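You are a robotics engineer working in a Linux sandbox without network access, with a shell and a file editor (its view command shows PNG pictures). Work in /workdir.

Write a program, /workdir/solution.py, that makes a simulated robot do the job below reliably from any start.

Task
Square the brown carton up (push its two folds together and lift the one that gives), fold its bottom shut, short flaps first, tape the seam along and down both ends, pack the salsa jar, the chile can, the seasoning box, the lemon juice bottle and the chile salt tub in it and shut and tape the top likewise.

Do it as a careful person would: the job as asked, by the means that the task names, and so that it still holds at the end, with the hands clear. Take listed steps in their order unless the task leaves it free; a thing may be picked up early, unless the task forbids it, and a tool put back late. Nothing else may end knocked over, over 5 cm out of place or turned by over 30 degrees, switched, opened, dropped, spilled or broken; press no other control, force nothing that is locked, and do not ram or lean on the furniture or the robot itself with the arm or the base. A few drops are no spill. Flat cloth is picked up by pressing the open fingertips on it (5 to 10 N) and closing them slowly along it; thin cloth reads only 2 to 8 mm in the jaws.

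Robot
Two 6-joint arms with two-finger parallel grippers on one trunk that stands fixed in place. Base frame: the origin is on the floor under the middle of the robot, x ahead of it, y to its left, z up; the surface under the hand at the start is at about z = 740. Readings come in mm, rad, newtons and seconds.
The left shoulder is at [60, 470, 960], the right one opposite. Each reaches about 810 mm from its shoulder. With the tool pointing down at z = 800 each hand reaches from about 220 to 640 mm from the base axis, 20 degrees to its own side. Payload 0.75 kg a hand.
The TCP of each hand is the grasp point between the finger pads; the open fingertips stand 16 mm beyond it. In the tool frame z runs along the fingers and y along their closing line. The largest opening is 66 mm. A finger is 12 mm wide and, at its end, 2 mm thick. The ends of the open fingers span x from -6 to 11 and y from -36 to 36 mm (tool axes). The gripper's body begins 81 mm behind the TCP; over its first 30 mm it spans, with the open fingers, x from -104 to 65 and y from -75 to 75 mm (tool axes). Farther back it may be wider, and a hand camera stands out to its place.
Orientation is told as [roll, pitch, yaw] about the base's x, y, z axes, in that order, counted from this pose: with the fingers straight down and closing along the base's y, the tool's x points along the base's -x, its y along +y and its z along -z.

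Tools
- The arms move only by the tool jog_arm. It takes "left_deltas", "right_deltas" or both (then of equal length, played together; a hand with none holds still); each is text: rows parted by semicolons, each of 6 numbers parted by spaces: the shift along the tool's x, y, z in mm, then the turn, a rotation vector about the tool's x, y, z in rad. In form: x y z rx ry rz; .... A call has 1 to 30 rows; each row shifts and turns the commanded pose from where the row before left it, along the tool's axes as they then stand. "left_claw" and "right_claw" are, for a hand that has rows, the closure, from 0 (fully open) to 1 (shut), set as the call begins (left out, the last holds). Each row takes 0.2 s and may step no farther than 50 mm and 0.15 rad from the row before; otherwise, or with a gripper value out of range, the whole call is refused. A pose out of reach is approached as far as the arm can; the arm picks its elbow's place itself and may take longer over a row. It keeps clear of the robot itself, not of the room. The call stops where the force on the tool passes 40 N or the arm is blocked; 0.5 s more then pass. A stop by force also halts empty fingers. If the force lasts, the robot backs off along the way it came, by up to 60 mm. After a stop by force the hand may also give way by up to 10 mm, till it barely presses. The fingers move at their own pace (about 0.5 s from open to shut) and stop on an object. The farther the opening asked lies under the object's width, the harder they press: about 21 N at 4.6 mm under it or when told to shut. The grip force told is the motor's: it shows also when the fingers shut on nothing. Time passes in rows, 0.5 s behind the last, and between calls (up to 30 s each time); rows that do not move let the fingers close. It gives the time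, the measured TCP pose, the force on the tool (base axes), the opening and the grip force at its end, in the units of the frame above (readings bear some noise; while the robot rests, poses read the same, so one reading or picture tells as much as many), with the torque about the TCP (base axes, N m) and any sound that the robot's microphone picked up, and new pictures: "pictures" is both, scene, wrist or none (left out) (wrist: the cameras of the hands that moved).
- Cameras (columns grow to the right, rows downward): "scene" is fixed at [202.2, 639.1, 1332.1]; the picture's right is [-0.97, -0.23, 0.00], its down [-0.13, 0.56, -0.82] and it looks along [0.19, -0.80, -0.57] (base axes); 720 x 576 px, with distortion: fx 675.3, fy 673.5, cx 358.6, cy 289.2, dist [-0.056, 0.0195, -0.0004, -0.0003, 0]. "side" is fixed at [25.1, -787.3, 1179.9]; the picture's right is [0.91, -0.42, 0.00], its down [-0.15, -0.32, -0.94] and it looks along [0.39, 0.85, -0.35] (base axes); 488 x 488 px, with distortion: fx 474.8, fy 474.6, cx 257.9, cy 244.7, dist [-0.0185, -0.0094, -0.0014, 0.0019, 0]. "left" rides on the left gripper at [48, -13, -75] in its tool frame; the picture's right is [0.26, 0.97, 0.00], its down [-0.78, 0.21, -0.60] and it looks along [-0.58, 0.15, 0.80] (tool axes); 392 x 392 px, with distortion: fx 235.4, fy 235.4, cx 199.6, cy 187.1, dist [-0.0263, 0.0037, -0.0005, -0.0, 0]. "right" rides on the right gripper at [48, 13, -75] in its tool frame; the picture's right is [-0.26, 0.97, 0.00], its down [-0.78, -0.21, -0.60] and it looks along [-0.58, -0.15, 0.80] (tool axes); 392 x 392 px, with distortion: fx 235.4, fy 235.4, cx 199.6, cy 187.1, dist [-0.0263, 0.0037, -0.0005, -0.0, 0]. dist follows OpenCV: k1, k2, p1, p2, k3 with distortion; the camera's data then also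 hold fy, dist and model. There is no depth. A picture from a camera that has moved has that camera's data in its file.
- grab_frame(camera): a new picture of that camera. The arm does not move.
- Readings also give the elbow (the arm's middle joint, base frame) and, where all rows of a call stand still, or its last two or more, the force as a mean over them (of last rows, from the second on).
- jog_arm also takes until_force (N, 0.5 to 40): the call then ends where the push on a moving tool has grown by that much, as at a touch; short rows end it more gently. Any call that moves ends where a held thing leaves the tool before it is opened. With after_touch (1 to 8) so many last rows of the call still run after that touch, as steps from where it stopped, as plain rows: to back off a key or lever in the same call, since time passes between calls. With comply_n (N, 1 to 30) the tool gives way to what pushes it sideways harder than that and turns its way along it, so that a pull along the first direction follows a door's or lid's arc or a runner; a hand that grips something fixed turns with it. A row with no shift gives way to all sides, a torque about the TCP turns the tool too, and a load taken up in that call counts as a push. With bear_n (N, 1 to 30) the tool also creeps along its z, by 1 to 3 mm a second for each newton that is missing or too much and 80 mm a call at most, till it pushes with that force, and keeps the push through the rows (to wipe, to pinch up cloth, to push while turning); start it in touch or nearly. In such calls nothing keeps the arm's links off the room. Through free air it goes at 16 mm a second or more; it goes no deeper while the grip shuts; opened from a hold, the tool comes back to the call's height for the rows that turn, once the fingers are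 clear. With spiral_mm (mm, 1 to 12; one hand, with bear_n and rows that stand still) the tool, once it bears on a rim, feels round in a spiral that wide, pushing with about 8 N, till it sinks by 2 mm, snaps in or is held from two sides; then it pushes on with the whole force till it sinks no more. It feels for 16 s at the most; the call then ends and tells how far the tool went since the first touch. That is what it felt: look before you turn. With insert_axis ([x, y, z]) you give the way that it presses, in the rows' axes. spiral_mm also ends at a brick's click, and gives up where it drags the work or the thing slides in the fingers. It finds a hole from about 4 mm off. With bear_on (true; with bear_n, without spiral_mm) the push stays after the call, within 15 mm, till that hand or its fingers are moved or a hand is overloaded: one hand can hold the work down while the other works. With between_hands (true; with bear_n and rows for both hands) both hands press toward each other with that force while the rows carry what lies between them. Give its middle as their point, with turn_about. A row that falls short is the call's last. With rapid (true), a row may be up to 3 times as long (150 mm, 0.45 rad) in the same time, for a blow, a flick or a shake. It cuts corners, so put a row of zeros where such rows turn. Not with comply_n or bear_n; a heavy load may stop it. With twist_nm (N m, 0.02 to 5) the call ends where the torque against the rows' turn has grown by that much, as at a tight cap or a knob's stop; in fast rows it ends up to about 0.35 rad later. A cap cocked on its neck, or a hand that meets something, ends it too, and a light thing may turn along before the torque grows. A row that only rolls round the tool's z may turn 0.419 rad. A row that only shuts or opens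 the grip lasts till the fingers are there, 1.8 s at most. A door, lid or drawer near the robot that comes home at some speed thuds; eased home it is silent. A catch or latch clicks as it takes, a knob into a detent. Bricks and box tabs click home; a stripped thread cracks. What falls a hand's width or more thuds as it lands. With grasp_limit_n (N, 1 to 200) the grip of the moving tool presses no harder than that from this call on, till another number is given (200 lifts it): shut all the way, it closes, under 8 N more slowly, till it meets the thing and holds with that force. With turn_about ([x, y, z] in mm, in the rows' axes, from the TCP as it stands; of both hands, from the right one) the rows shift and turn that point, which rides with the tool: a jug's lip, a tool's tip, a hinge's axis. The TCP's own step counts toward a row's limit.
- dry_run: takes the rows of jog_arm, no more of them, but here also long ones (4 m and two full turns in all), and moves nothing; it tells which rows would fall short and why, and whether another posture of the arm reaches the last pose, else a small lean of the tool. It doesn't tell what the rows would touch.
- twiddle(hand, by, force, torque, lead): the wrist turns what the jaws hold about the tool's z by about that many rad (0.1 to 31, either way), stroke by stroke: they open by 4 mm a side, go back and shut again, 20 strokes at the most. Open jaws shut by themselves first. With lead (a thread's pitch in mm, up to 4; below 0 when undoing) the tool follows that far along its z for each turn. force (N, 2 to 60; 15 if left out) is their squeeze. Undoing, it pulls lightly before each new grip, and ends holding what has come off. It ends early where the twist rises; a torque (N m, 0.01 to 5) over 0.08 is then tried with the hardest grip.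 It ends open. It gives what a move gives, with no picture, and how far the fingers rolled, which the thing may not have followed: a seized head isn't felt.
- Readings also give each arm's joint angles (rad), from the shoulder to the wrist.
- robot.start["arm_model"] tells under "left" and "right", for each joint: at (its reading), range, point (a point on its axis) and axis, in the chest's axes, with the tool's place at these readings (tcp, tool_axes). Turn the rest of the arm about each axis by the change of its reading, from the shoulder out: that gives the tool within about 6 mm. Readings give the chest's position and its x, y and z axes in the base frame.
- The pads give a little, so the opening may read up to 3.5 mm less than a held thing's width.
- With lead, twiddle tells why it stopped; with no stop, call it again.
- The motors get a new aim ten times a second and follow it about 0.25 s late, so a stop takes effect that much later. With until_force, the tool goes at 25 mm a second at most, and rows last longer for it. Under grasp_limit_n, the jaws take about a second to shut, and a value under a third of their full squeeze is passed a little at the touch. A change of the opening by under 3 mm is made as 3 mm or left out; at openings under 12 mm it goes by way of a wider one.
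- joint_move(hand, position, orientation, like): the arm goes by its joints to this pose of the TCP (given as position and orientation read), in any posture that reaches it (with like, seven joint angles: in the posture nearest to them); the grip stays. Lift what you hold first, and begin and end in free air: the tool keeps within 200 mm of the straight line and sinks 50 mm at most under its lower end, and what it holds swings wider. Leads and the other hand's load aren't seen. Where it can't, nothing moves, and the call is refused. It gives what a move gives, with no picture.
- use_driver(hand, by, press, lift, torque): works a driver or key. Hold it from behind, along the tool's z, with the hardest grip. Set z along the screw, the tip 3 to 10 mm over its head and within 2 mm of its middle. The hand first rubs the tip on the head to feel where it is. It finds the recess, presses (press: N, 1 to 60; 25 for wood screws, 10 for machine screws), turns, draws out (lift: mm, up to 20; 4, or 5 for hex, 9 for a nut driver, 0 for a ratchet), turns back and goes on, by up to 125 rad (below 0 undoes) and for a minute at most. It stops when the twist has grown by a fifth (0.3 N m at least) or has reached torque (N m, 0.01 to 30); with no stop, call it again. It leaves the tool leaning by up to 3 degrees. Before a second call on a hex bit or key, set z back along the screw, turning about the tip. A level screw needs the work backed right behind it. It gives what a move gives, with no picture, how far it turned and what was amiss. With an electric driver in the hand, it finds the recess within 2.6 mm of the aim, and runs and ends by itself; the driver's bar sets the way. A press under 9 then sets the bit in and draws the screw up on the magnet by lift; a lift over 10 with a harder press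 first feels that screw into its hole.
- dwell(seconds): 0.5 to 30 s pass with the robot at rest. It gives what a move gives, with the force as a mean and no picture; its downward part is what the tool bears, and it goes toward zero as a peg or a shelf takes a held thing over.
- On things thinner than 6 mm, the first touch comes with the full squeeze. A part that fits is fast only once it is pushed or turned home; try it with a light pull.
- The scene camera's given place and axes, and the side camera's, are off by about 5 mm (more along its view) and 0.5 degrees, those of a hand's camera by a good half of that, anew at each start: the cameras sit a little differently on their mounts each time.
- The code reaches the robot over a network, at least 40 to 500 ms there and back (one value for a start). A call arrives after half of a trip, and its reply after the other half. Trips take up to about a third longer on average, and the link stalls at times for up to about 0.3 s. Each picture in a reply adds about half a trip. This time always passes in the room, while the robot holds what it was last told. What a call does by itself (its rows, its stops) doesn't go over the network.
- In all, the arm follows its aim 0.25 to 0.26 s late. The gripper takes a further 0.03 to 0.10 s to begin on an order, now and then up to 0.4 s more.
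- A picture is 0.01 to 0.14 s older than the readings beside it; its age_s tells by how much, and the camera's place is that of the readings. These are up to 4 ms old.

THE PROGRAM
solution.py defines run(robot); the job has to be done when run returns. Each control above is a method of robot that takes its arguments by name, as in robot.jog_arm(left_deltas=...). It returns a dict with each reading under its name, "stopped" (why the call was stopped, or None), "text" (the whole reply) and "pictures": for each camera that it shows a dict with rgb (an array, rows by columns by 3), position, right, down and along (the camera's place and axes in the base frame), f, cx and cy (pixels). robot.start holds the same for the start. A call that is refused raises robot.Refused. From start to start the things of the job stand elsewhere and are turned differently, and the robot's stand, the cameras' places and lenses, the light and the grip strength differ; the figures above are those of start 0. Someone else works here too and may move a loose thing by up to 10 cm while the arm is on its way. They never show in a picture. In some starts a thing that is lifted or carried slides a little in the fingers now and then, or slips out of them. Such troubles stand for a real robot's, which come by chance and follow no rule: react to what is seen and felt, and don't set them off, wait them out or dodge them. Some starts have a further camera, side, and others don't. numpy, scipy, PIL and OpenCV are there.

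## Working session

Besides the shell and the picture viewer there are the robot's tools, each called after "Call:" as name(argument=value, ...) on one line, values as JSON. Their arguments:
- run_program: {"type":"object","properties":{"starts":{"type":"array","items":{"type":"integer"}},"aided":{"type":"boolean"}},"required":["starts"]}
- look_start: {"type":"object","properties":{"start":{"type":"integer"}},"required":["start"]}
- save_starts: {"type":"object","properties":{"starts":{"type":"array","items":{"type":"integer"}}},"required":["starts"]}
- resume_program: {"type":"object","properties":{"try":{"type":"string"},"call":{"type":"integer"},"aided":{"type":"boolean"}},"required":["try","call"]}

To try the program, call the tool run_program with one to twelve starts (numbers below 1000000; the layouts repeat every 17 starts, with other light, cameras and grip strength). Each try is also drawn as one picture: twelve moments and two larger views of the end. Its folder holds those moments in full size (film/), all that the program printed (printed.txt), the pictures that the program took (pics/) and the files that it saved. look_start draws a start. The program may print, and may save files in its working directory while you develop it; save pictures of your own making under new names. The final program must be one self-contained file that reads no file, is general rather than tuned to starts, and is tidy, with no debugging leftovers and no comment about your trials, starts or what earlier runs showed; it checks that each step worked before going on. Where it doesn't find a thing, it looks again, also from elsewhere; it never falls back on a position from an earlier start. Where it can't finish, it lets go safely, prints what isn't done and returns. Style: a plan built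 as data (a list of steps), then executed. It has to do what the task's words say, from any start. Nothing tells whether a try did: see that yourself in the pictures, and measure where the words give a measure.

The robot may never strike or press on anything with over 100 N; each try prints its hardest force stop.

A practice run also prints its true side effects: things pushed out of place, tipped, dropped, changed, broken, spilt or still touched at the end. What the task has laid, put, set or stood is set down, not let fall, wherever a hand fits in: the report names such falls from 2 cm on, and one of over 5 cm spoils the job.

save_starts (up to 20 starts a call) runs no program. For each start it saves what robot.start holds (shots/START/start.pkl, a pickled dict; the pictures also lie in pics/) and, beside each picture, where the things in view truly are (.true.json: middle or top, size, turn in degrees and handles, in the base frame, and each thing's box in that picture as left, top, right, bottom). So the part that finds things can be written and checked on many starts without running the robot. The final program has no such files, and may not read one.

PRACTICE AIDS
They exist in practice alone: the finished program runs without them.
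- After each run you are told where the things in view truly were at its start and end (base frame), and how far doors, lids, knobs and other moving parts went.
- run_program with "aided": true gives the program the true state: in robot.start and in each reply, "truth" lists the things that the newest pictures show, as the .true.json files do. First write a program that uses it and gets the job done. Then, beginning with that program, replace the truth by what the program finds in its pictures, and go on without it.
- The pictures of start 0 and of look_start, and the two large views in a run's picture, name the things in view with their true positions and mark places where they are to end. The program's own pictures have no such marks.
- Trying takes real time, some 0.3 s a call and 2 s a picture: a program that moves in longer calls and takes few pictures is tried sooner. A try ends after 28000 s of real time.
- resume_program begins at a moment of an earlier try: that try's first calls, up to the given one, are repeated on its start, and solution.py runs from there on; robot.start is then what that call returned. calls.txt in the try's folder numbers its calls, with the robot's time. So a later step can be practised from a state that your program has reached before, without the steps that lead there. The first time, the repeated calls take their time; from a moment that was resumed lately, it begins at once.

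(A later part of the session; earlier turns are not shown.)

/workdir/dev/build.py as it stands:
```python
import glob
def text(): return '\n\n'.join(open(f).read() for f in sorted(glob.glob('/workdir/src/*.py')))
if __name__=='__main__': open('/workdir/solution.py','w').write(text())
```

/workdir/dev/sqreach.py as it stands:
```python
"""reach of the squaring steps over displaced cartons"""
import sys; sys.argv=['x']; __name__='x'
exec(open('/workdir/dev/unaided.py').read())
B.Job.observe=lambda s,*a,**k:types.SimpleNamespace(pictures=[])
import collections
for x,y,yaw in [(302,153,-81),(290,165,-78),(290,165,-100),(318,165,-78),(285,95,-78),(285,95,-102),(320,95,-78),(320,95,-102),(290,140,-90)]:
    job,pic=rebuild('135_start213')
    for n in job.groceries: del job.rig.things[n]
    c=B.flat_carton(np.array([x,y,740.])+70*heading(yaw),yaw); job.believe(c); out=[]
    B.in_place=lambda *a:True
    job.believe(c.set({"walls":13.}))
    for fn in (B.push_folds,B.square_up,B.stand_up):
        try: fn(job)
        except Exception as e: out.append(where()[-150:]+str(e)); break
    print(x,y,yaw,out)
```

```bash
cd /workdir && cat src/i_carry.py src/i_fallen.py src/y_recover.py
```

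```text
def grasps(thing, foot, yaw, leans, tilt=0):
    """Poses that hold an upright thing from above. A lean above 0 has the camera low; a tilt has one finger low."""
    closings = (yaw + 90, yaw - 90) if thing.period else range(0, 360, 20)
    return [(foot + (thing.height - thing.depth) * UP - 16 * bool(thing.period) * heading(closing + 90),
             axes(mix(-UP, -heading(closing + 90), lean), y=heading(closing)) @ about(0, rad(tilt)))
            for closing in closings for lean in leans]


def sighting(pose):
    """The pose short of a grasp from which the hand's camera sees the whole thing."""
    return shifted(raised(pose, 25.0), np.array([25.0, 0, -70, 0, 0.22, 0]))


def beside(job, thing):
    """What a hand that takes a thing need not keep clear of."""
    return thing.name, 'table', 'carton' if job.carton.angles['walls'] < 20 else 'table'


def best_grasp(job, thing, hands=HANDS, leans=(-48, -40, -32, -22, -11, 0, 11, 22, 35, 48), tilts=((0,), (-9, 9), (-15, 15))):
    """The hand and pose that take a thing with the most room around, and that room; None if it is out of reach."""
    rig, found = job.rig, []
    hands = [hand for hand in hands if thing.foot[2] != LEDGE_Z or SIDE[hand] * thing.foot[1] < 60]
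    for some in tilts:
        poses = [pose for tilt in some for pose in grasps(thing, thing.foot, thing.yaw, leans, tilt)]
        for hand, pose in itertools.product(hands, poses):
            if rig.posture(hand, pose, 0.15) is not None:
                room = rig.workable(hand, [sighting(pose), backed(pose, 48), pose, raised(pose, 60)], but=beside(job, thing), room=0.12)
                cost = 1.5 * rig.effort(hand, pose) + 20 * (1 + pose[1][2, 2]) + 4 * (SIDE[hand] * thing.foot[1] > 0)
                found += [] if room is None else [(min(room, 16) - cost, hand, pose, room)]
        if found:
            return max(found, key=lambda one: one[0])[1:]
    return None


def sighted(job, thing, hand, pose):
    """Look at a thing last thing before a grasp. Gives the grasp corrected, or None if the thing is not as it was."""
    before, yaw = thing.foot, thing.yaw
    if norm(job.arms[OTHER[hand]].pose[0] - pose[0]) < 300:
        job.rest(OTHER[hand])
    if not thing.find(job.views(job.look({hand: sighting(pose)})), before[2], near=before):
        return None
    job.note(thing)
    swing = wrap(thing.yaw - yaw, thing.period or 360)
    if norm(thing.foot - before) > 12 or abs(swing) > 12:
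        return None
    return thing.foot + about(2, rad(swing)) @ (pose[0] - before), about(2, rad(swing)) @ pose[1]


def gripped(job, thing, hand, pose):
    """Close a hand on a thing; tells whether it holds it."""
    rig, arm = job.rig, job.arms[hand]
    rig.go({hand: backed(pose, 48)})
    rig.settle(hand, within=1.5)
    rig.go({hand: pose}, step=14)
    rig.settle(hand, within=3)
    rig.claw({hand: 0}, rows=3, grasp_limit_n=thing.squeeze)
    if abs(arm.gap - thing.grip + 2) > 7:
        rig.go({hand: pose}, {hand: pose}, {hand: backed(pose, 90)}, claw={hand: 66})
        return False
    place, frame = arm.pose
    if thing.upset[1][2, 2] > 0.9:
        frame = axes(cross(frame[:, 0], cross(UP, frame[:, 0]) * np.sign(frame[:, 1] @ cross(UP, frame[:, 0]))), x=frame[:, 0])
    thing.hold = (thing.foot - place) @ frame, frame.T @ about(2, rad(thing.yaw))
    arm.carry([solid.moved(*thing.hold) for solid in thing.solids])
    del rig.things[thing.name]
    return True


def pick(job, thing, choose):
    """Take a thing in the grasp that `choose` gives. Returns the hand."""
    for attempt in range(5):
        choice = choose()
        require(choice, f'the {thing.name} is out of reach')
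        pose = sighted(job, thing, *choice[:2])
        if pose and gripped(job, thing, choice[0], pose):
            return choice[0]
        if pose or thing.score < 0.55:
            find_again(job, thing)
    raise Trouble(f'the {thing.name} could not be taken')


def carried_to(thing, foot, yaw):
    """The tool's pose that stands a held thing upright at a place."""
    frame = about(2, rad(yaw)) @ thing.hold[1].T
    return foot - frame @ thing.hold[0], frame


def check_hold(job, hand, thing):
    """Make sure that a hand still has a thing; one that has slipped out is taken to be under the hand."""
    arm = job.arms[hand]
    if arm.gap < thing.grip - 14:
        thing.foot = level(arm.pose[0]) + job.floor_under(arm.pose[0]) * UP
        arm.carry([])
        raise Trouble(f'the {thing.name} has slipped out of the hand')


def lift(job, hand, thing):
    job.rig.shift({hand: 30.0}, step=12)
    check_hold(job, hand, thing)


def lowest(hand, pose, way=UP):
    """How low an open hand reaches, or how far against some other way."""
    return ((pose[0] + hand_points(hand, 66.0) @ pose[1].T) @ way).min()


def put(job, hand, thing, foot, yaw, gap=66.0, away=None):
    """Set a held thing down from just above its place, and leave it."""
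    rig, pose = job.rig, carried_to(thing, foot, yaw)
    rig.go({hand: raised(pose, 22.0)}, step=22)
    rig.go({hand: pose}, step=3, push={hand: -2.0 * UP}, until_force=14)
    rig.go({hand: job.arms[hand].target}, claw={hand: gap})
    thing.foot, thing.yaw = foot, yaw
    job.arms[hand].carry([])
    rig.go({hand: away or backed(pose, 70)}, step=25, grasp_limit_n=200)
    job.note(thing)


def parking_place(job, hand, thing):
    """A free place on the ledge beside the robot and the yaw that a held thing is to have there, or None."""
    rig, found = job.rig, []
    others = [other.foot for other in job.groceries.values() if other.name != thing.name]
    for x, y, swing in itertools.product((105, 15, -75), range(190, 331, 35), range(-180, 180, 30)):
        foot = np.array([x, -SIDE[hand] * y, LEDGE_Z])
        pose = carried_to(thing, foot, thing.yaw + swing)
        if all(norm(level(foot - other)) > 88 for other in others) and rig.posture(hand, pose, 0.2) is not None:
            found.append((rig.effort(hand, pose) + abs(x - 105) / 200 + 5 * (norm(foot - thing.foot) < 88), foot, thing.yaw + swing, pose))
    for _, foot, yaw, pose in sorted(found, key=lambda one: one[0]):
        room = rig.workable(hand, [raised(pose, 30.0), pose, backed(pose, 70)], but=('ledge',), room=0.15)
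        if (room or 0) > 12 and lowest(hand, pose) > LEDGE_Z + 1:
            return foot, yaw
    return None


def work_space(job):
    """Blocks that the carton and the hands will pass through."""
    start, end = job.carton, flat_carton(job.site + 70 * heading(-90), -90)
    sweep = [Block(start.middle + (end.middle - start.middle) * k, (190, 140, 50),
                   about(2, rad(-90 + (1 - k) * wrap(bearing(start.frame[:, 0]) + 90)))) for k in np.linspace(0, 1, 5)]
    return sweep + [Block(job.site + [0, -60, 0], (140, 280, 100)), Block(job.site + [160, 0, 0], (85, 95, 100))]


def set_aside(job, hand, *shapes):
    """Carry a thing that a hand has taken to the ledge, and leave it in the first of some shapes for which there is room."""
    lift(job, hand, shapes[0])
    for shape in shapes:
        place = parking_place(job, hand, shape)
        if place:
            job.rig.travel({hand: raised(carried_to(shape, *place), 30.0)}, pace=0.85)
            check_hold(job, hand, shapes[0])
            put(job, hand, shape, *place)
            shapes[0].foot = shape.foot
            return
    raise Trouble(f'there is no room to put the {shapes[0].name} aside')


def park(job, thing):
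    set_aside(job, pick(job, thing, lambda: best_grasp(job, thing)), thing)


def clear_table(job):
    """Put the groceries that stand in the way on the ledge."""
    space = work_space(job)
    for attempt in range(9):
        options = {thing: best_grasp(job, thing) for thing in job.groceries.values() if thing.foot[2] < LEDGE_Z
                   and min(block.distance(part.skin(12)).min() for block in space for part in thing.blocks()) < 0}
        if not options:
            return
        park(job, max(options, key=lambda one: min(options[one][2], 14) - one.foot[0] / 200 if options[one] else -99))
    raise Trouble('the table could not be cleared')
def room_for(job, hand, lying, poses, gap=66.0):
    """The room that a hand has on its way through poses close above a lying thing; -99 if it cannot go there.

    As far ahead as the thing has rolled, the table is known to be free.
    """
    if job.rig.posture(hand, poses[1], 0.1) is None or min(lowest(hand, pose) for pose in poses) < lying.foot[2] + 2:
        return -99.0
    free = -min(lowest(hand, pose, -AHEAD) for pose in poses) < lying.blocks()[0].corners()[:, 0].max() + 18
    but = (*beside(job, lying), 'ledge' if lying.foot[2] == LEDGE_Z else 'table', 'unknown' if free else 'table')
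    return job.rig.workable(hand, poses, gap, but, room=0.1) or -99.0


def drawing(job, lying, top, shift):
    """The hand and its poses that come down on the top of a lying thing and draw it along, or None."""
    found = []
    for hand, lean, toward, side in itertools.product(HANDS, (8, 18, 28, 38, 46), range(0, 360, 30), (-90, 90)):
        pose = tip_at(top, axes(mix(-UP, heading(toward), lean), x=heading(toward + side)))
        way = [backed(pose, 50), raised(pose, 10.0), pose, raised(pose, shift), raised(pose, shift + 50 * UP)]
        room = room_for(job, hand, lying, way, 0.0)
        if room > 4:
            found.append((min(room, 15) - lean / 3 - job.rig.effort(hand, pose) / 2, hand, way))
    return max(found, key=lambda one: one[0])[1:] if found else None


def make_room(job, lying, top, goal):
    """Put a grocery that stands close to a fallen thing elsewhere, or else draw the thing under a fingertip toward a goal."""
    rig = job.rig
    gaps = {other: lying.blocks()[0].distance(other.foot) for other in job.groceries.values()
            if other.name in rig.things and other.foot[2] != FLOOR_Z}
    for other in sorted(gaps, key=gaps.get):
        if gaps[other] < 100 and (best_grasp(job, other) or [0] * 3)[2] > 3:
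            return park(job, other)
    shift = level(goal - top)
    plan = drawing(job, lying, top, shift * min(1, 90 / norm(shift)))
    require(plan, f'the {lying.name} is out of reach')
    hand, way = plan
    rig.travel({OTHER[hand]: rest_pose(OTHER[hand]), hand: way[0]}, claw={hand: 0}, within=2)
    rig.go({hand: way[1]}, step=15)
    rig.go({hand: way[2]}, step=3, push={hand: -8.0 * UP})
    rig.go({hand: way[3]}, step=7, push={hand: -8.0 * UP})
    rig.go({hand: job.arms[hand].pose}, {hand: raised(job.arms[hand].pose, 50.0)}, step=10)


def make_room_for_grocery(job, lying):
    make_room(job, lying, lying.foot + lying.height * UP, np.array([480.0, np.copysign(190, lying.foot[1]), TABLE_Z]))


def side_grasp(job, thing, lying):
    """The room, hand and pose of the best grasp of a round thing that lies."""
    top, found = heading(lying.yaw + 90), []
    styles = ((5, 0), (-14, 0), (0, -12), (0, 12), (0, -24), (0, 24))
    for hand, lean, side, (along, tilt) in itertools.product(HANDS, (50, 42, 34, 26, 15, 0, -15, -30, -42), (-1, 1), styles):
        frame = turn(rad(tilt) * top) @ axes(mix(-UP, -top, lean), y=side * cross(UP, top))
        pose = backed((lying.foot + (lying.height / 2 + 2) * UP + along * top, frame), abs(tilt) / 2.5)
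        room = room_for(job, hand, lying, [sighting(pose), backed(pose, 48), pose, raised(pose, 60)])
        stands = lowest(hand, pose, top) > lying.foot @ top - thing.height / 2 + 4
        found.append((min(room, 12) - 60 * (room < 2) + 20 * stands - abs(lean - 42) / 10 - abs(along - 5) / 4 - abs(tilt), room, hand, pose))
    return max(found, key=lambda one: one[0])[1:]


def turn_upright(job, thing, lying):
    """Take a round thing that lies by its sides and stand it on the ledge, or else lay it there for a better grasp."""
    (room, hand, pose), (shift, frame) = side_grasp(job, thing, lying), lying.upset
    if room < 1:
        make_room_for_grocery(job, lying)
        return
    pose = sighted(job, lying, hand, pose)
    if pose and gripped(job, lying, hand, pose):
        thing.hold = lying.hold[0] + lying.hold[1] @ shift, lying.hold[1] @ frame
        set_aside(job, hand, thing, lying)


def tipping(edge, toward, side, lean, angle):
    """Open jaws with one fingertip on the side of a flat box and one on its top, when it has rolled so far about its far edge."""
    axis = cross(UP, toward)
    roll = turn(rad(angle) * axis)
    return tip_at(edge + roll @ (27 * UP - 45 * toward), axes(mix(roll @ mix(-UP, toward, 12), axis, lean), y=side * roll @ mix(toward, UP, 12)))


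def tip_up(job, thing, lying):
    """Roll a box that lies flat, too wide for the jaws, onto its narrow side."""
    rig, found = job.rig, []

    def way(quarter, side, lean):
        toward = heading(lying.yaw + quarter)
        poses = [tipping(lying.foot + 42 * toward, toward, side, lean, angle) for angle in (0, 18, 36, 54, 72)]
        start = [raised(poses[0], up * UP - 12 * toward) for up in (45, 6)]
        return [sighting(start[1]), *start, raised(poses[0], 6.0), *poses, backed(poses[-1], 60)]

    for hand, *style in itertools.product(HANDS, range(0, 360, 90), (-1, 1), (0, -12, 12, -24, 24)):
        room = room_for(job, hand, lying, way(*style))
        found.append((min(room, 12) - 60 * (room < 2) - abs(style[2]) / 3, room, hand, style))
    _, room, hand, style = max(found, key=lambda one: one[0])
    if room < 1:
        make_room_for_grocery(job, lying)
    elif sighted(job, lying, hand, way(*style)[2]):
        stations, down = [{hand: pose} for pose in way(*style)], {hand: -7.0 * UP}
        rig.go(stations[1])
        rig.settle(hand, within=1.5)
        rig.go(*stations[2:4], step=8)
        rig.go(stations[4], step=3, push=down)
        rig.claw({hand: 0}, rows=3, grasp_limit_n=5)
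        rig.go(*stations[5:9], step=6, swing=0.08, push=down)
        rig.go(stations[8], claw={hand: 66}, grasp_limit_n=200)
        rig.go(stations[9], step=8)


def find_again(job, thing):
    """Look for a thing, first where it was last, and right it if it has fallen over."""
    if thing is job.gun:
        return find_gun(job)
    for attempt in range(6):
        found = job.seek([thing, thing.fallen()], thing.foot)
        if found is thing:
            return
        thing.foot = found.foot
        (tip_up if thing.period else turn_upright)(job, thing, found)
    raise Trouble(f'the {thing.name} could not be righted')
def let_go(job, hand):
    """Lower whatever a hand grips until it rests, open the fingers and draw the hand back."""
    rig, arm = job.rig, job.arms[hand]
    if arm.grip > 4 and arm.gap > 1.5:
        lowest = arm.points(arm.joints, arm.gap)[:, 2].min()
        for depth in np.linspace(lowest - TABLE_Z, 0, 5)[:-1]:
            if rig.joint_path(hand, line(arm.target, raised(arm.pose, -depth))):
                rig.go({hand: raised(arm.pose, -depth)}, step=5, until_force=8)
                break
        rig.claw({hand: min(arm.gap + 25, 66)})
    arm.carry([])
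    for back, up in ((35, 70), (35, 30), (0, 70), (35, 0), (0, 30)):
        way = [backed(arm.pose, back), raised(backed(arm.pose, back), float(up))]
        if arm.pose[0][2] < 1000 and rig.joint_path(hand, line(arm.target, way[0]) + line(*way)):
            rig.go(*[{hand: pose} for pose in way], step=12, grasp_limit_n=200)
            return


def free_hand(job, hand):
    """Put away what a hand carries."""
    for thing in [job.gun, *job.groceries.values()]:
        if job.arms[hand].cargo and thing.name not in job.rig.things:
            check_hold(job, hand, thing)
            lay_gun(job) if thing is job.gun else set_aside(job, hand, thing)


def withdraw(job):
    """Get both hands empty and clear of the work, as far as can be."""
    for hand in sorted(HANDS, key=lambda hand: bool(job.arms[hand].cargo)):
        for action in (free_hand, let_go):
            with contextlib.suppress(Trouble, job.rig.robot.Refused):
                action(job, hand)
    for hand in sorted(HANDS, key=lambda hand: SIDE[hand] * job.arms[hand].pose[0][1], reverse=True):
        with contextlib.suppress(Trouble, job.rig.robot.Refused):
            job.rest(hand)
            job.rig.anchor(hand)


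def loose_angles(carton):
    """The angles of the carton that can change by mishap, with their ranges."""
    if abs(carton.frame[2, 1]) < 0.5:
        return {'walls': (2, 100)}
    _, along, far = standing(carton)
    if min(carton.angles[flap] for flap in upper_flaps(carton, far)) > 80:
        return {}
    walls = {'walls': (54, 104)} if carton.frame[2, 1] < 0 else {}
    return {**walls, **dict.fromkeys(upper_flaps(carton, far), (-28, 80)), **dict.fromkeys(upper_flaps(carton, along), (-60, 100))}


def find_carton(job, before):
    """Look for the carton where it was and then round about; it may still be as it was before the step."""
    job.rig.things['carton'] += before.blocks()
    fixed = [job.rig.picture(camera) for camera in job.rig.fixed_cameras]
    for shift in ({}, {'y': 200}, {'y': -200}, {'x': 150}):
        guesses = [carton.changed(shift) for carton in (before, job.carton)]
        at = guesses[1].middle
        pictures = job.sights(at, 60, 120) if shift else job.look({hand: job.viewpoint(hand, at, 340) for hand in HANDS})
        if job.accept(max((job.locate(fixed + pictures, loose_angles(guess), 130, guess) for guess in guesses), key=Fit.score)):
            return
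    raise Trouble('the carton was not found again')


def take_stock(job, before):
    """Find again what a step that went wrong may have moved."""
    if job.site is None:
        return
    find_carton(job, before)
    for thing in [job.gun, *job.groceries.values()]:
        if thing.name not in job.rig.things:
            try:
                find_again(job, thing)
            except Trouble as trouble:
                print(f'Trouble in taking stock: {trouble}')
                withdraw(job)
```

```bash
cd /workdir && python3 dev/build.py && cp solution.py dev/built_v7.py && rm -rf dev/src_v7 && cp -r src dev/src_v7 && python3 -c "
import ast,builtins,sys
src=open('solution.py').read(); t=ast.parse(src)
import solution
defined=set(dir(solution))|set(dir(builtins))
import symtable
def walk(tb):
    for s in tb.get_symbols():
        if s.is_global() and s.is_referenced() and s.get_name() not in defined: print('UNDEF',tb.get_name(),s.get_name())
    for c in tb.get_children(): walk(c)
walk(symtable.symtable(src,'s','exec'))
import re
names=[n.name for n in ast.walk(t) if isinstance(n,(ast.FunctionDef,ast.ClassDef))]+[x.id for n in t.body if isinstance(n,ast.Assign) for tg in n.targets for x in ast.walk(tg) if isinstance(x,ast.Name)]
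for n in names:
    if len(re.findall(r'\b'+n+r'\b',src))<2 and not n.startswith('__'): print('UNUSED',n)
print(len(src.splitlines()),'lines; longest',max(map(len,src.splitlines())))
print([l for l in src.splitlines() if 'print(' in l or 'open(' in l or 'truth' in l or 'imwrite' in l])
"; time timeout 60 python3 dev/sqreach.py | tail -30
```

```text
UNDEF top hand
UNDEF top block
UNDEF top end
UNDEF top wall
2783 lines; longest 166
["                print(f'Trouble in taking stock: {trouble}')", '            print(f\'Trouble in the step "{name}": {trouble}\')', "            print('Not done:', '; '.join(name for name, *_ in PLAN[number:]))", "    print('The carton is packed, shut and taped.')"]
302 153 -81 ['k_fold:54, in stand_up / the carton could not be stood up']
290 165 -78 ['k_fold:54, in stand_up / the carton could not be stood up']
290 165 -100 ['k_fold:54, in stand_up / the carton could not be stood up']
318 165 -78 ['k_fold:54, in stand_up / the carton could not be stood up']
285 95 -78 ['k_fold:54, in stand_up / the carton could not be stood up']
285 95 -102 ['k_fold:54, in stand_up / the carton could not be stood up']
320 95 -78 ['k_fold:54, in stand_up / the carton could not be stood up']
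320 95 -102 ['k_fold:54, in stand_up / the carton could not be stood up']
290 140 -90 ['k_fold:54, in stand_up / the carton could not be stood up']
real	0m3.481s
user	0m3.486s
sys	0m0.070s
```

Call:
run_program(starts=[1000,1001,1002,1003,1004])

```text
start 1000: the program ran to its end; ended at 1007 s after 565 calls; force stops 0; side effects: none; picture: runs/137_start1000/film.png
truly, at the start (base frame, mm): brown carton middle [353.0, -3.0, 742.0], turned -94.0 degrees; salsa jar middle [268.0, 252.0, 778.0], turned 36.0 degrees; brown carton inside top [306.0, 0.0, 813.0], turned -94.0 degrees; chile can middle [548.0, 206.0, 770.0], turned -91.0 degrees; seasoning box middle [560.0, 72.0, 779.0], turned 2.0 degrees; lemon juice bottle middle [546.0, -39.0, 782.0], turned 98.0 degrees; chile salt tub middle [576.0, -148.0, 781.0], turned 159.0 degrees; brown carton back wall middle [342.0, -143.0, 751.0], turned to 178.0 degrees (shut 90.0, open 0.0); brown carton back bottom flap middle [254.0, -136.0, 751.0], turned to 0.0 degrees (shut 90.0, open 0.0); brown carton right wall middle [339.0, -178.0, 744.0], turned to 2.0 degrees (shut 90.0, open 0.0); brown carton back top flap middle [431.0, -149.0, 751.0], turned to 0.0 degrees (shut 90.0, open 0.0); brown carton right bottom flap middle [255.0, -171.0, 744.0], turned to -0.0 degrees (shut 90.0, open 0.0); brown carton right top flap middle [424.0, -184.0, 744.0], turned to -0.0 degrees (shut 90.0, open 0.0); brown carton left wall middle [355.0, 32.0, 748.0], turned to 2.0 degrees (shut 90.0, open 0.0); brown carton front bottom flap middle [264.0, 4.0, 742.0], turned to 0.0 degrees (shut 90.0, open 0.0); brown carton left bottom flap middle [271.0, 38.0, 748.0], turned to 0.0 degrees (shut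 90.0, open 0.0)
truly, at the end (base frame, mm): brown carton middle [385.0, -7.0, 795.0], turned -96.0 degrees; salsa jar middle [269.0, -43.0, 785.0], turned -90.0 degrees; brown carton inside top [314.0, 0.0, 748.0], turned -96.0 degrees; chile can middle [278.0, 49.0, 777.0], turned 73.0 degrees; seasoning box middle [336.0, -5.0, 782.0], turned -6.0 degrees; lemon juice bottle middle [347.0, -59.0, 789.0], turned 22.0 degrees; chile salt tub middle [356.0, 52.0, 788.0], turned 122.0 degrees; brown carton right top flap middle [306.0, -72.0, 844.0], turned to 90.0 degrees (shut 90.0, open 0.0); red tape gun middle [414.0, -330.0, 769.0], turned 5.0 degrees; brown carton left top flap middle [321.0, 70.0, 844.0], turned to 90.0 degrees (shut 90.0, open 0.0); brown carton right wall middle [303.0, -108.0, 795.0], turned to 88.6 degrees (shut 90.0, open 0.0); brown carton left wall middle [324.0, 105.0, 795.0], turned to 88.6 degrees (shut 90.0, open 0.0); brown carton back top flap middle [278.0, 1.0, 848.0], turned to 90.3 degrees (shut 90.0, open 0.0); brown carton front top flap middle [350.0, -3.0, 848.0], turned to 90.3 degrees (shut 90.0, open 0.0); tall press post middle [280.0, -631.0, 790.0], turned -90.0 degrees; white pit collar middle [491.0, 480.0, 749.0], turned -90.0 degrees
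truly, parts that move: brown carton back wall turns from 90 (shut) to 0 (open) degrees: 178 at the start, 45 to 178 on the way, 91.4 at the end; brown carton back bottom flap turns from 90 (shut) to 0 (open) degrees: 0 at the start, -14.2 to 90.3 on the way, 90 at the end; brown carton right wall turns from 90 (shut) to 0 (open) degrees: 2 at the start, 2 to 135 on the way, 88.6 at the end; brown carton back top flap turns from 90 (shut) to 0 (open) degrees: 0 at the start, -2.8 to 90.4 on the way, 90.3 at the end; brown carton right bottom flap turns from 90 (shut) to 0 (open) degrees: -0 at the start, -0 to 166 on the way, 89.7 at the end; brown carton right top flap turns from 90 (shut) to 0 (open) degrees: -0 at the start, -50.2 to 97.8 on the way, 90 at the end; brown carton left wall turns from 90 (shut) to 0 (open) degrees: 2 at the start, 2 to 135 on the way, 88.6 at the end; brown carton front bottom flap turns from 90 (shut) to 0 (open) degrees: 0 at the start, -0.3 to 90.3 on the way, 90 at the end
The carton is packed, shut and taped.

start 1001: the program ran to its end; ended at 1077 s after 618 calls; force stops 0; side effects: none; picture: runs/137_start1001/film.png
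truly, at the start (base frame, mm): brown carton middle [323.0, 37.0, 742.0], turned -81.0 degrees; salsa jar middle [410.0, 206.0, 778.0], turned -170.0 degrees; brown carton inside top [276.0, 30.0, 813.0], turned -81.0 degrees; chile can middle [498.0, 251.0, 770.0], turned -94.0 degrees; seasoning box middle [531.0, 76.0, 779.0], turned -138.0 degrees; lemon juice bottle middle [528.0, -172.0, 782.0], turned -79.0 degrees; chile salt tub middle [565.0, -30.0, 781.0], turned -125.0 degrees; tall press post middle [280.0, -727.0, 790.0], turned -90.0 degrees; tall press post middle [280.0, -631.0, 790.0], turned -90.0 degrees; short press post middle [280.0, -679.0, 778.0], turned -90.0 degrees; short press post middle [280.0, -775.0, 778.0], turned -90.0 degrees; pressing plate middle [446.0, -707.0, 762.0], turned -90.0 degrees; post holder middle [280.0, -703.0, 750.0], turned -90.0 degrees; press lever middle [449.0, -563.0, 751.0], turned -90.0 degrees; brown carton left wall middle [317.0, 72.0, 748.0], turned to 2.0 degrees (shut 90.0, open 0.0); brown carton left bottom flap middle [233.0, 59.0, 748.0], turned to 0.0 degrees (shut 90.0, open 0.0)
truly, at the end (base frame, mm): brown carton middle [389.0, -6.0, 795.0], turned -93.0 degrees; salsa jar middle [279.0, 44.0, 785.0], turned 77.0 degrees; brown carton inside top [317.0, -3.0, 748.0], turned -93.0 degrees; chile can middle [275.0, -45.0, 777.0], turned -1.0 degrees; seasoning box middle [344.0, 0.0, 782.0], turned 177.0 degrees; lemon juice bottle middle [359.0, 51.0, 789.0], turned -152.0 degrees; chile salt tub middle [354.0, -57.0, 788.0], turned 173.0 degrees; brown carton right top flap middle [314.0, -74.0, 844.0], turned to 90.0 degrees (shut 90.0, open 0.0); red tape gun middle [418.0, -330.0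, 769.0], turned 4.0 degrees; brown carton left top flap middle [320.0, 68.0, 844.0], turned to 90.0 degrees (shut 90.0, open 0.0); brown carton right wall middle [312.0, -110.0, 795.0], turned to 89.9 degrees (shut 90.0, open 0.0); brown carton left wall middle [321.0, 104.0, 795.0], turned to 89.9 degrees (shut 90.0, open 0.0); brown carton back top flap middle [281.0, -2.0, 848.0], turned to 90.3 degrees (shut 90.0, open 0.0); brown carton front top flap middle [353.0, -5.0, 848.0], turned to 90.3 degrees (shut 90.0, open 0.0); tall press post middle [280.0, -631.0, 790.0], turned -90.0 degrees; white pit collar middle [491.0, 480.0, 749.0], turned -90.0 degrees
truly, parts that move: brown carton left wall turns from 90 (shut) to 0 (open) degrees: 2 at the start, 2 to 135 on the way, 89.9 at the end; brown carton left bottom flap turns from 90 (shut) to 0 (open) degrees: 0 at the start, 0 to 165.7 on the way, 89.7 at the end; brown carton back bottom flap turns from 90 (shut) to 0 (open) degrees: 0 at the start, -14.7 to 90.3 on the way, 90 at the end; brown carton back wall turns from 90 (shut) to 0 (open) degrees: 178 at the start, 45 to 178 on the way, 90.1 at the end; brown carton left top flap turns from 90 (shut) to 0 (open) degrees: 0 at the start, -49.9 to 96.7 on the way, 90 at the end; brown carton back top flap turns from 90 (shut) to 0 (open) degrees: 0 at the start, -1.8 to 90.3 on the way, 90.3 at the end; brown carton right bottom flap turns from 90 (shut) to 0 (open) degrees: -0 at the start, -0 to 161.4 on the way, 89.8 at the end; brown carton right wall turns from 90 (shut) to 0 (open) degrees: 2 at the start, 2 to 135 on the way, 89.9 at the end
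The carton is packed, shut and taped.

start 1002: the program ran to its end; ended at 988 s after 574 calls; force stops 0; side effects: none; picture: runs/137_start1002/film.png
truly, at the start (base frame, mm): brown carton middle [348.0, -35.0, 742.0], turned -109.0 degrees; salsa jar middle [342.0, 240.0, 778.0], turned 89.0 degrees; brown carton inside top [303.0, -19.0, 813.0], turned -109.0 degrees; chile can middle [301.0, 152.0, 770.0], turned 11.0 degrees; seasoning box middle [465.0, 170.0, 779.0], turned 12.0 degrees; lemon juice bottle middle [534.0, -74.0, 782.0], turned -9.0 degrees; chile salt tub middle [495.0, -201.0, 781.0], turned 15.0 degrees; brown carton left wall middle [359.0, -2.0, 748.0], turned to 2.0 degrees (shut 90.0, open 0.0); brown carton left bottom flap middle [279.0, 27.0, 748.0], turned to 0.0 degrees (shut 90.0, open 0.0); brown carton left top flap middle [439.0, -30.0, 748.0], turned to 0.0 degrees (shut 90.0, open 0.0); brown carton front bottom flap middle [264.0, -5.0, 742.0], turned to 0.0 degrees (shut 90.0, open 0.0); brown carton back wall middle [301.0, -167.0, 751.0], turned to 178.0 degrees (shut 90.0, open 0.0); brown carton back top flap middle [385.0, -196.0, 751.0], turned to 0.0 degrees (shut 90.0, open 0.0); brown carton front top flap middle [431.0, -64.0, 742.0], turned to 0.0 degrees (shut 90.0, open 0.0); brown carton right wall middle [290.0, -200.0, 744.0], turned to 2.0 degrees (shut 90.0, open 0.0); brown carton back bottom flap middle [218.0, -137.0, 751.0], turned to 0.0 degrees (shut 90.0, open 0.0)
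truly, at the end (base frame, mm): brown carton middle [389.0, -6.0, 795.0], turned -92.0 degrees; salsa jar middle [277.0, -42.0, 785.0], turned 56.0 degrees; brown carton inside top [317.0, -3.0, 748.0], turned -92.0 degrees; chile can middle [281.0, 45.0, 777.0], turned -72.0 degrees; seasoning box middle [340.0, -7.0, 782.0], turned 178.0 degrees; lemon juice bottle middle [354.0, -56.0, 789.0], turned -65.0 degrees; chile salt tub middle [359.0, 51.0, 788.0], turned -98.0 degrees; red tape gun middle [360.0, -380.0, 769.0], turned 6.0 degrees; brown carton right top flap middle [314.0, -75.0, 844.0], turned to 90.0 degrees (shut 90.0, open 0.0); brown carton right wall middle [313.0, -110.0, 795.0], turned to 89.7 degrees (shut 90.0, open 0.0); brown carton left top flap middle [320.0, 68.0, 844.0], turned to 90.0 degrees (shut 90.0, open 0.0); brown carton left wall middle [321.0, 103.0, 795.0], turned to 89.7 degrees (shut 90.0, open 0.0); white pit collar middle [441.0, 430.0, 749.0], turned -90.0 degrees; yellow pit collar middle [391.0, 515.0, 749.0], turned -90.0 degrees; brown carton back top flap middle [281.0, -2.0, 848.0], turned to 90.3 degrees (shut 90.0, open 0.0); bamboo stake middle [592.0, 370.0, 852.0], turned -90.0 degrees
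truly, parts that move: brown carton left wall turns from 90 (shut) to 0 (open) degrees: 2 at the start, 2 to 135 on the way, 89.7 at the end; brown carton left bottom flap turns from 90 (shut) to 0 (open) degrees: 0 at the start, 0 to 166.2 on the way, 89.7 at the end; brown carton left top flap turns from 90 (shut) to 0 (open) degrees: 0 at the start, -48.4 to 97.8 on the way, 90 at the end; brown carton front bottom flap turns from 90 (shut) to 0 (open) degrees: 0 at the start, 0 to 90.3 on the way, 90 at the end; brown carton back wall turns from 90 (shut) to 0 (open) degrees: 178 at the start, 45 to 178 on the way, 90.3 at the end; brown carton back top flap turns from 90 (shut) to 0 (open) degrees: 0 at the start, -2.1 to 90.4 on the way, 90.3 at the end; brown carton front top flap turns from 90 (shut) to 0 (open) degrees: 0 at the start, -1 to 90.3 on the way, 90.3 at the end; brown carton right wall turns from 90 (shut) to 0 (open) degrees: 2 at the start, 2 to 135 on the way, 89.7 at the end
The carton is packed, shut and taped.

start 1003: the program ran to its end; ended at 1200 s after 613 calls; force stops 0; side effects: none; picture: runs/137_start1003/film.png
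truly, at the start (base frame, mm): brown carton middle [344.0, -85.0, 742.0], turned -122.0 degrees; salsa jar middle [342.0, 190.0, 778.0], turned 100.0 degrees; brown carton inside top [304.0, -60.0, 813.0], turned -122.0 degrees; chile can middle [250.0, 165.0, 770.0], turned -148.0 degrees; seasoning box middle [386.0, 105.0, 779.0], turned 142.0 degrees; lemon juice bottle middle [493.0, 44.0, 782.0], turned 34.0 degrees; chile salt tub middle [582.0, -267.0, 781.0], turned -111.0 degrees; brown carton left bottom flap middle [290.0, -10.0, 748.0], turned to 0.0 degrees (shut 90.0, open 0.0); brown carton front bottom flap middle [269.0, -38.0, 742.0], turned to 0.0 degrees (shut 90.0, open 0.0); brown carton left wall middle [363.0, -55.0, 748.0], turned to 2.0 degrees (shut 90.0, open 0.0); brown carton back wall middle [271.0, -204.0, 751.0], turned to 178.0 degrees (shut 90.0, open 0.0); brown carton back top flap middle [346.0, -251.0, 751.0], turned to 0.0 degrees (shut 90.0, open 0.0); brown carton left top flap middle [435.0, -100.0, 748.0], turned to 0.0 degrees (shut 90.0, open 0.0); brown carton back bottom flap middle [195.0, -157.0, 751.0], turned to 0.0 degrees (shut 90.0, open 0.0); brown carton front top flap middle [420.0, -132.0, 742.0], turned to 0.0 degrees (shut 90.0, open 0.0); carton leaflet middle [662.0, 24.0, 873.0], turned -93.0 degrees
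truly, at the end (base frame, mm): brown carton middle [382.0, -8.0, 795.0], turned -97.0 degrees; salsa jar middle [264.0, -42.0, 785.0], turned 3.0 degrees; chile can middle [276.0, 48.0, 777.0], turned 64.0 degrees; seasoning box middle [337.0, -10.0, 782.0], turned -8.0 degrees; lemon juice bottle middle [341.0, -63.0, 789.0], turned 84.0 degrees; chile salt tub middle [357.0, 54.0, 788.0], turned -57.0 degrees; red tape gun middle [359.0, -379.0, 769.0], turned 6.0 degrees; brown carton right top flap middle [302.0, -70.0, 844.0], turned to 90.0 degrees (shut 90.0, open 0.0); brown carton left top flap middle [320.0, 71.0, 844.0], turned to 90.0 degrees (shut 90.0, open 0.0); brown carton right wall middle [297.0, -106.0, 795.0], turned to 89.3 degrees (shut 90.0, open 0.0); brown carton left wall middle [324.0, 107.0, 795.0], turned to 89.3 degrees (shut 90.0, open 0.0); white pit collar middle [441.0, 430.0, 749.0], turned -90.0 degrees; yellow pit collar middle [391.0, 515.0, 749.0], turned -90.0 degrees; bamboo stake middle [592.0, 370.0, 852.0], turned -90.0 degrees; brown carton back top flap middle [275.0, 4.0, 848.0], turned to 90.2 degrees (shut 90.0, open 0.0); brown carton front top flap middle [347.0, -3.0, 848.0], turned to 90.3 degrees (shut 90.0, open 0.0)
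truly, parts that move: brown carton left bottom flap turns from 90 (shut) to 0 (open) degrees: 0 at the start, 0 to 160.9 on the way, 89.7 at the end; brown carton front bottom flap turns from 90 (shut) to 0 (open) degrees: 0 at the start, 0 to 90.3 on the way, 90 at the end; brown carton left wall turns from 90 (shut) to 0 (open) degrees: 2 at the start, 2 to 135 on the way, 89.3 at the end; brown carton back wall turns from 90 (shut) to 0 (open) degrees: 178 at the start, 45 to 178 on the way, 90.7 at the end; brown carton back top flap turns from 90 (shut) to 0 (open) degrees: 0 at the start, -3.2 to 90.4 on the way, 90.2 at the end; brown carton left top flap turns from 90 (shut) to 0 (open) degrees: 0 at the start, -50.5 to 97.6 on the way, 90 at the end; brown carton back bottom flap turns from 90 (shut) to 0 (open) degrees: 0 at the start, -14.7 to 90.3 on the way, 90.1 at the end; brown carton front top flap turns from 90 (shut) to 0 (open) degrees: 0 at the start, -0.1 to 90.3 on the way, 90.3 at the end
Trouble in the step "pack the chile salt tub": the arm was stopped: stopped in row 4 (right hand): the held thing left the tool; the commanded pose is now the measured one
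The carton is packed, shut and taped.

start 1004: the program ran to its end; ended at 1108 s after 606 calls; force stops 0; side effects: none; picture: runs/137_start1004/film.png
truly, at the start (base frame, mm): brown carton middle [409.0, -49.0, 742.0], turned -110.0 degrees; salsa jar middle [309.0, 146.0, 778.0], turned -176.0 degrees; brown carton inside top [365.0, -33.0, 813.0], turned -110.0 degrees; chile can middle [450.0, 123.0, 770.0], turned -90.0 degrees; seasoning box middle [581.0, -74.0, 779.0], turned 74.0 degrees; lemon juice bottle middle [585.0, 187.0, 782.0], turned 59.0 degrees; chile salt tub middle [597.0, -172.0, 781.0], turned 27.0 degrees; tall press post middle [330.0, -681.0, 790.0], turned -90.0 degrees; tall press post middle [330.0, -777.0, 790.0], turned -90.0 degrees; short press post middle [330.0, -729.0, 778.0], turned -90.0 degrees; brown carton left bottom flap middle [341.0, 12.0, 748.0], turned to 0.0 degrees (shut 90.0, open 0.0); short press post middle [330.0, -825.0, 778.0], turned -90.0 degrees; brown carton front bottom flap middle [325.0, -19.0, 742.0], turned to 0.0 degrees (shut 90.0, open 0.0); brown carton left wall middle [421.0, -16.0, 748.0], turned to 2.0 degrees (shut 90.0, open 0.0); post holder middle [330.0, -753.0, 750.0], turned -90.0 degrees; pressing plate middle [496.0, -757.0, 762.0], turned -90.0 degrees
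truly, at the end (base frame, mm): brown carton middle [392.0, 0.0, 795.0], turned -93.0 degrees; salsa jar middle [278.0, -40.0, 785.0], turned 61.0 degrees; brown carton inside top [321.0, 3.0, 748.0], turned -93.0 degrees; chile can middle [283.0, 50.0, 777.0], turned -133.0 degrees; seasoning box middle [346.0, 5.0, 782.0], turned 0.0 degrees; lemon juice bottle middle [361.0, -60.0, 789.0], turned 94.0 degrees; chile salt tub middle [363.0, 58.0, 788.0], turned -27.0 degrees; brown carton left top flap middle [324.0, 73.0, 844.0], turned to 89.9 degrees (shut 90.0, open 0.0); brown carton right top flap middle [317.0, -69.0, 844.0], turned to 89.9 degrees (shut 90.0, open 0.0); brown carton left wall middle [325.0, 109.0, 795.0], turned to 89.1 degrees (shut 90.0, open 0.0); brown carton right wall middle [315.0, -105.0, 795.0], turned to 89.1 degrees (shut 90.0, open 0.0); red tape gun middle [455.0, -378.0, 769.0], turned 4.0 degrees; brown carton back top flap middle [284.0, 3.0, 848.0], turned to 90.2 degrees (shut 90.0, open 0.0); brown carton front top flap middle [357.0, 1.0, 848.0], turned to 90.3 degrees (shut 90.0, open 0.0); brown carton left bottom flap middle [324.0, 73.0, 745.0], turned to 89.7 degrees (shut 90.0, open 0.0); yellow pit collar middle [491.0, 515.0, 749.0], turned -90.0 degrees
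truly, parts that move: brown carton left bottom flap turns from 90 (shut) to 0 (open) degrees: 0 at the start, 0 to 161.4 on the way, 89.7 at the end; brown carton front bottom flap turns from 90 (shut) to 0 (open) degrees: 0 at the start, -0.5 to 90.3 on the way, 90 at the end; brown carton left wall turns from 90 (shut) to 0 (open) degrees: 2 at the start, 2 to 135 on the way, 89.1 at the end; brown carton back wall turns from 90 (shut) to 0 (open) degrees: 178 at the start, 45 to 178 on the way, 90.9 at the end; brown carton back top flap turns from 90 (shut) to 0 (open) degrees: 0 at the start, -2.5 to 90.3 on the way, 90.2 at the end; brown carton back bottom flap turns from 90 (shut) to 0 (open) degrees: 0 at the start, -14.1 to 90.3 on the way, 90 at the end; brown carton front top flap turns from 90 (shut) to 0 (open) degrees: 0 at the start, -1.2 to 90.3 on the way, 90.3 at the end; brown carton right wall turns from 90 (shut) to 0 (open) degrees: 2 at the start, 2 to 135 on the way, 89.1 at the end
The carton is packed, shut and taped.
```

```bash
cd /workdir && cat dev/ends.py && python3 dev/ends.py 137; grep -n "left the tool" -B6 -A6 runs/137_start1003/calls.txt | cut -c1-200 | head -40
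```

```text
"""last three hand pictures and last film frame of runs -> /tmp/m.png"""
import sys,glob
from PIL import Image
rows=[]
for d in sorted(x for a in sys.argv[1:] for x in glob.glob(f'/workdir/runs/{a}*')):
    fs=sorted(glob.glob(d+'/pics/*.png'),key=lambda x:int(x.split('/')[-1].split('_')[0]))
    hand=[f for f in fs if 'left' in f[-12:] or 'right' in f[-12:]][-3:]
    rows.append([Image.open(f).convert('RGB') for f in hand+sorted(glob.glob(d+'/film/*.png'))[-2:]]); print(d[14:],end=' ')
H=230; rows=[[i.resize((i.width*H//i.height,H)) for i in r] for r in rows]
m=Image.new('RGB',(max(sum(i.width for i in r) for r in rows),H*len(rows)))
for y,r in enumerate(rows):
    x=0
    for i in r: m.paste(i,(x,y*H)); x+=i.width
m.save('/tmp/m.png')
137_start1000 137_start1001 137_start1002 137_start1003 137_start1004 
```

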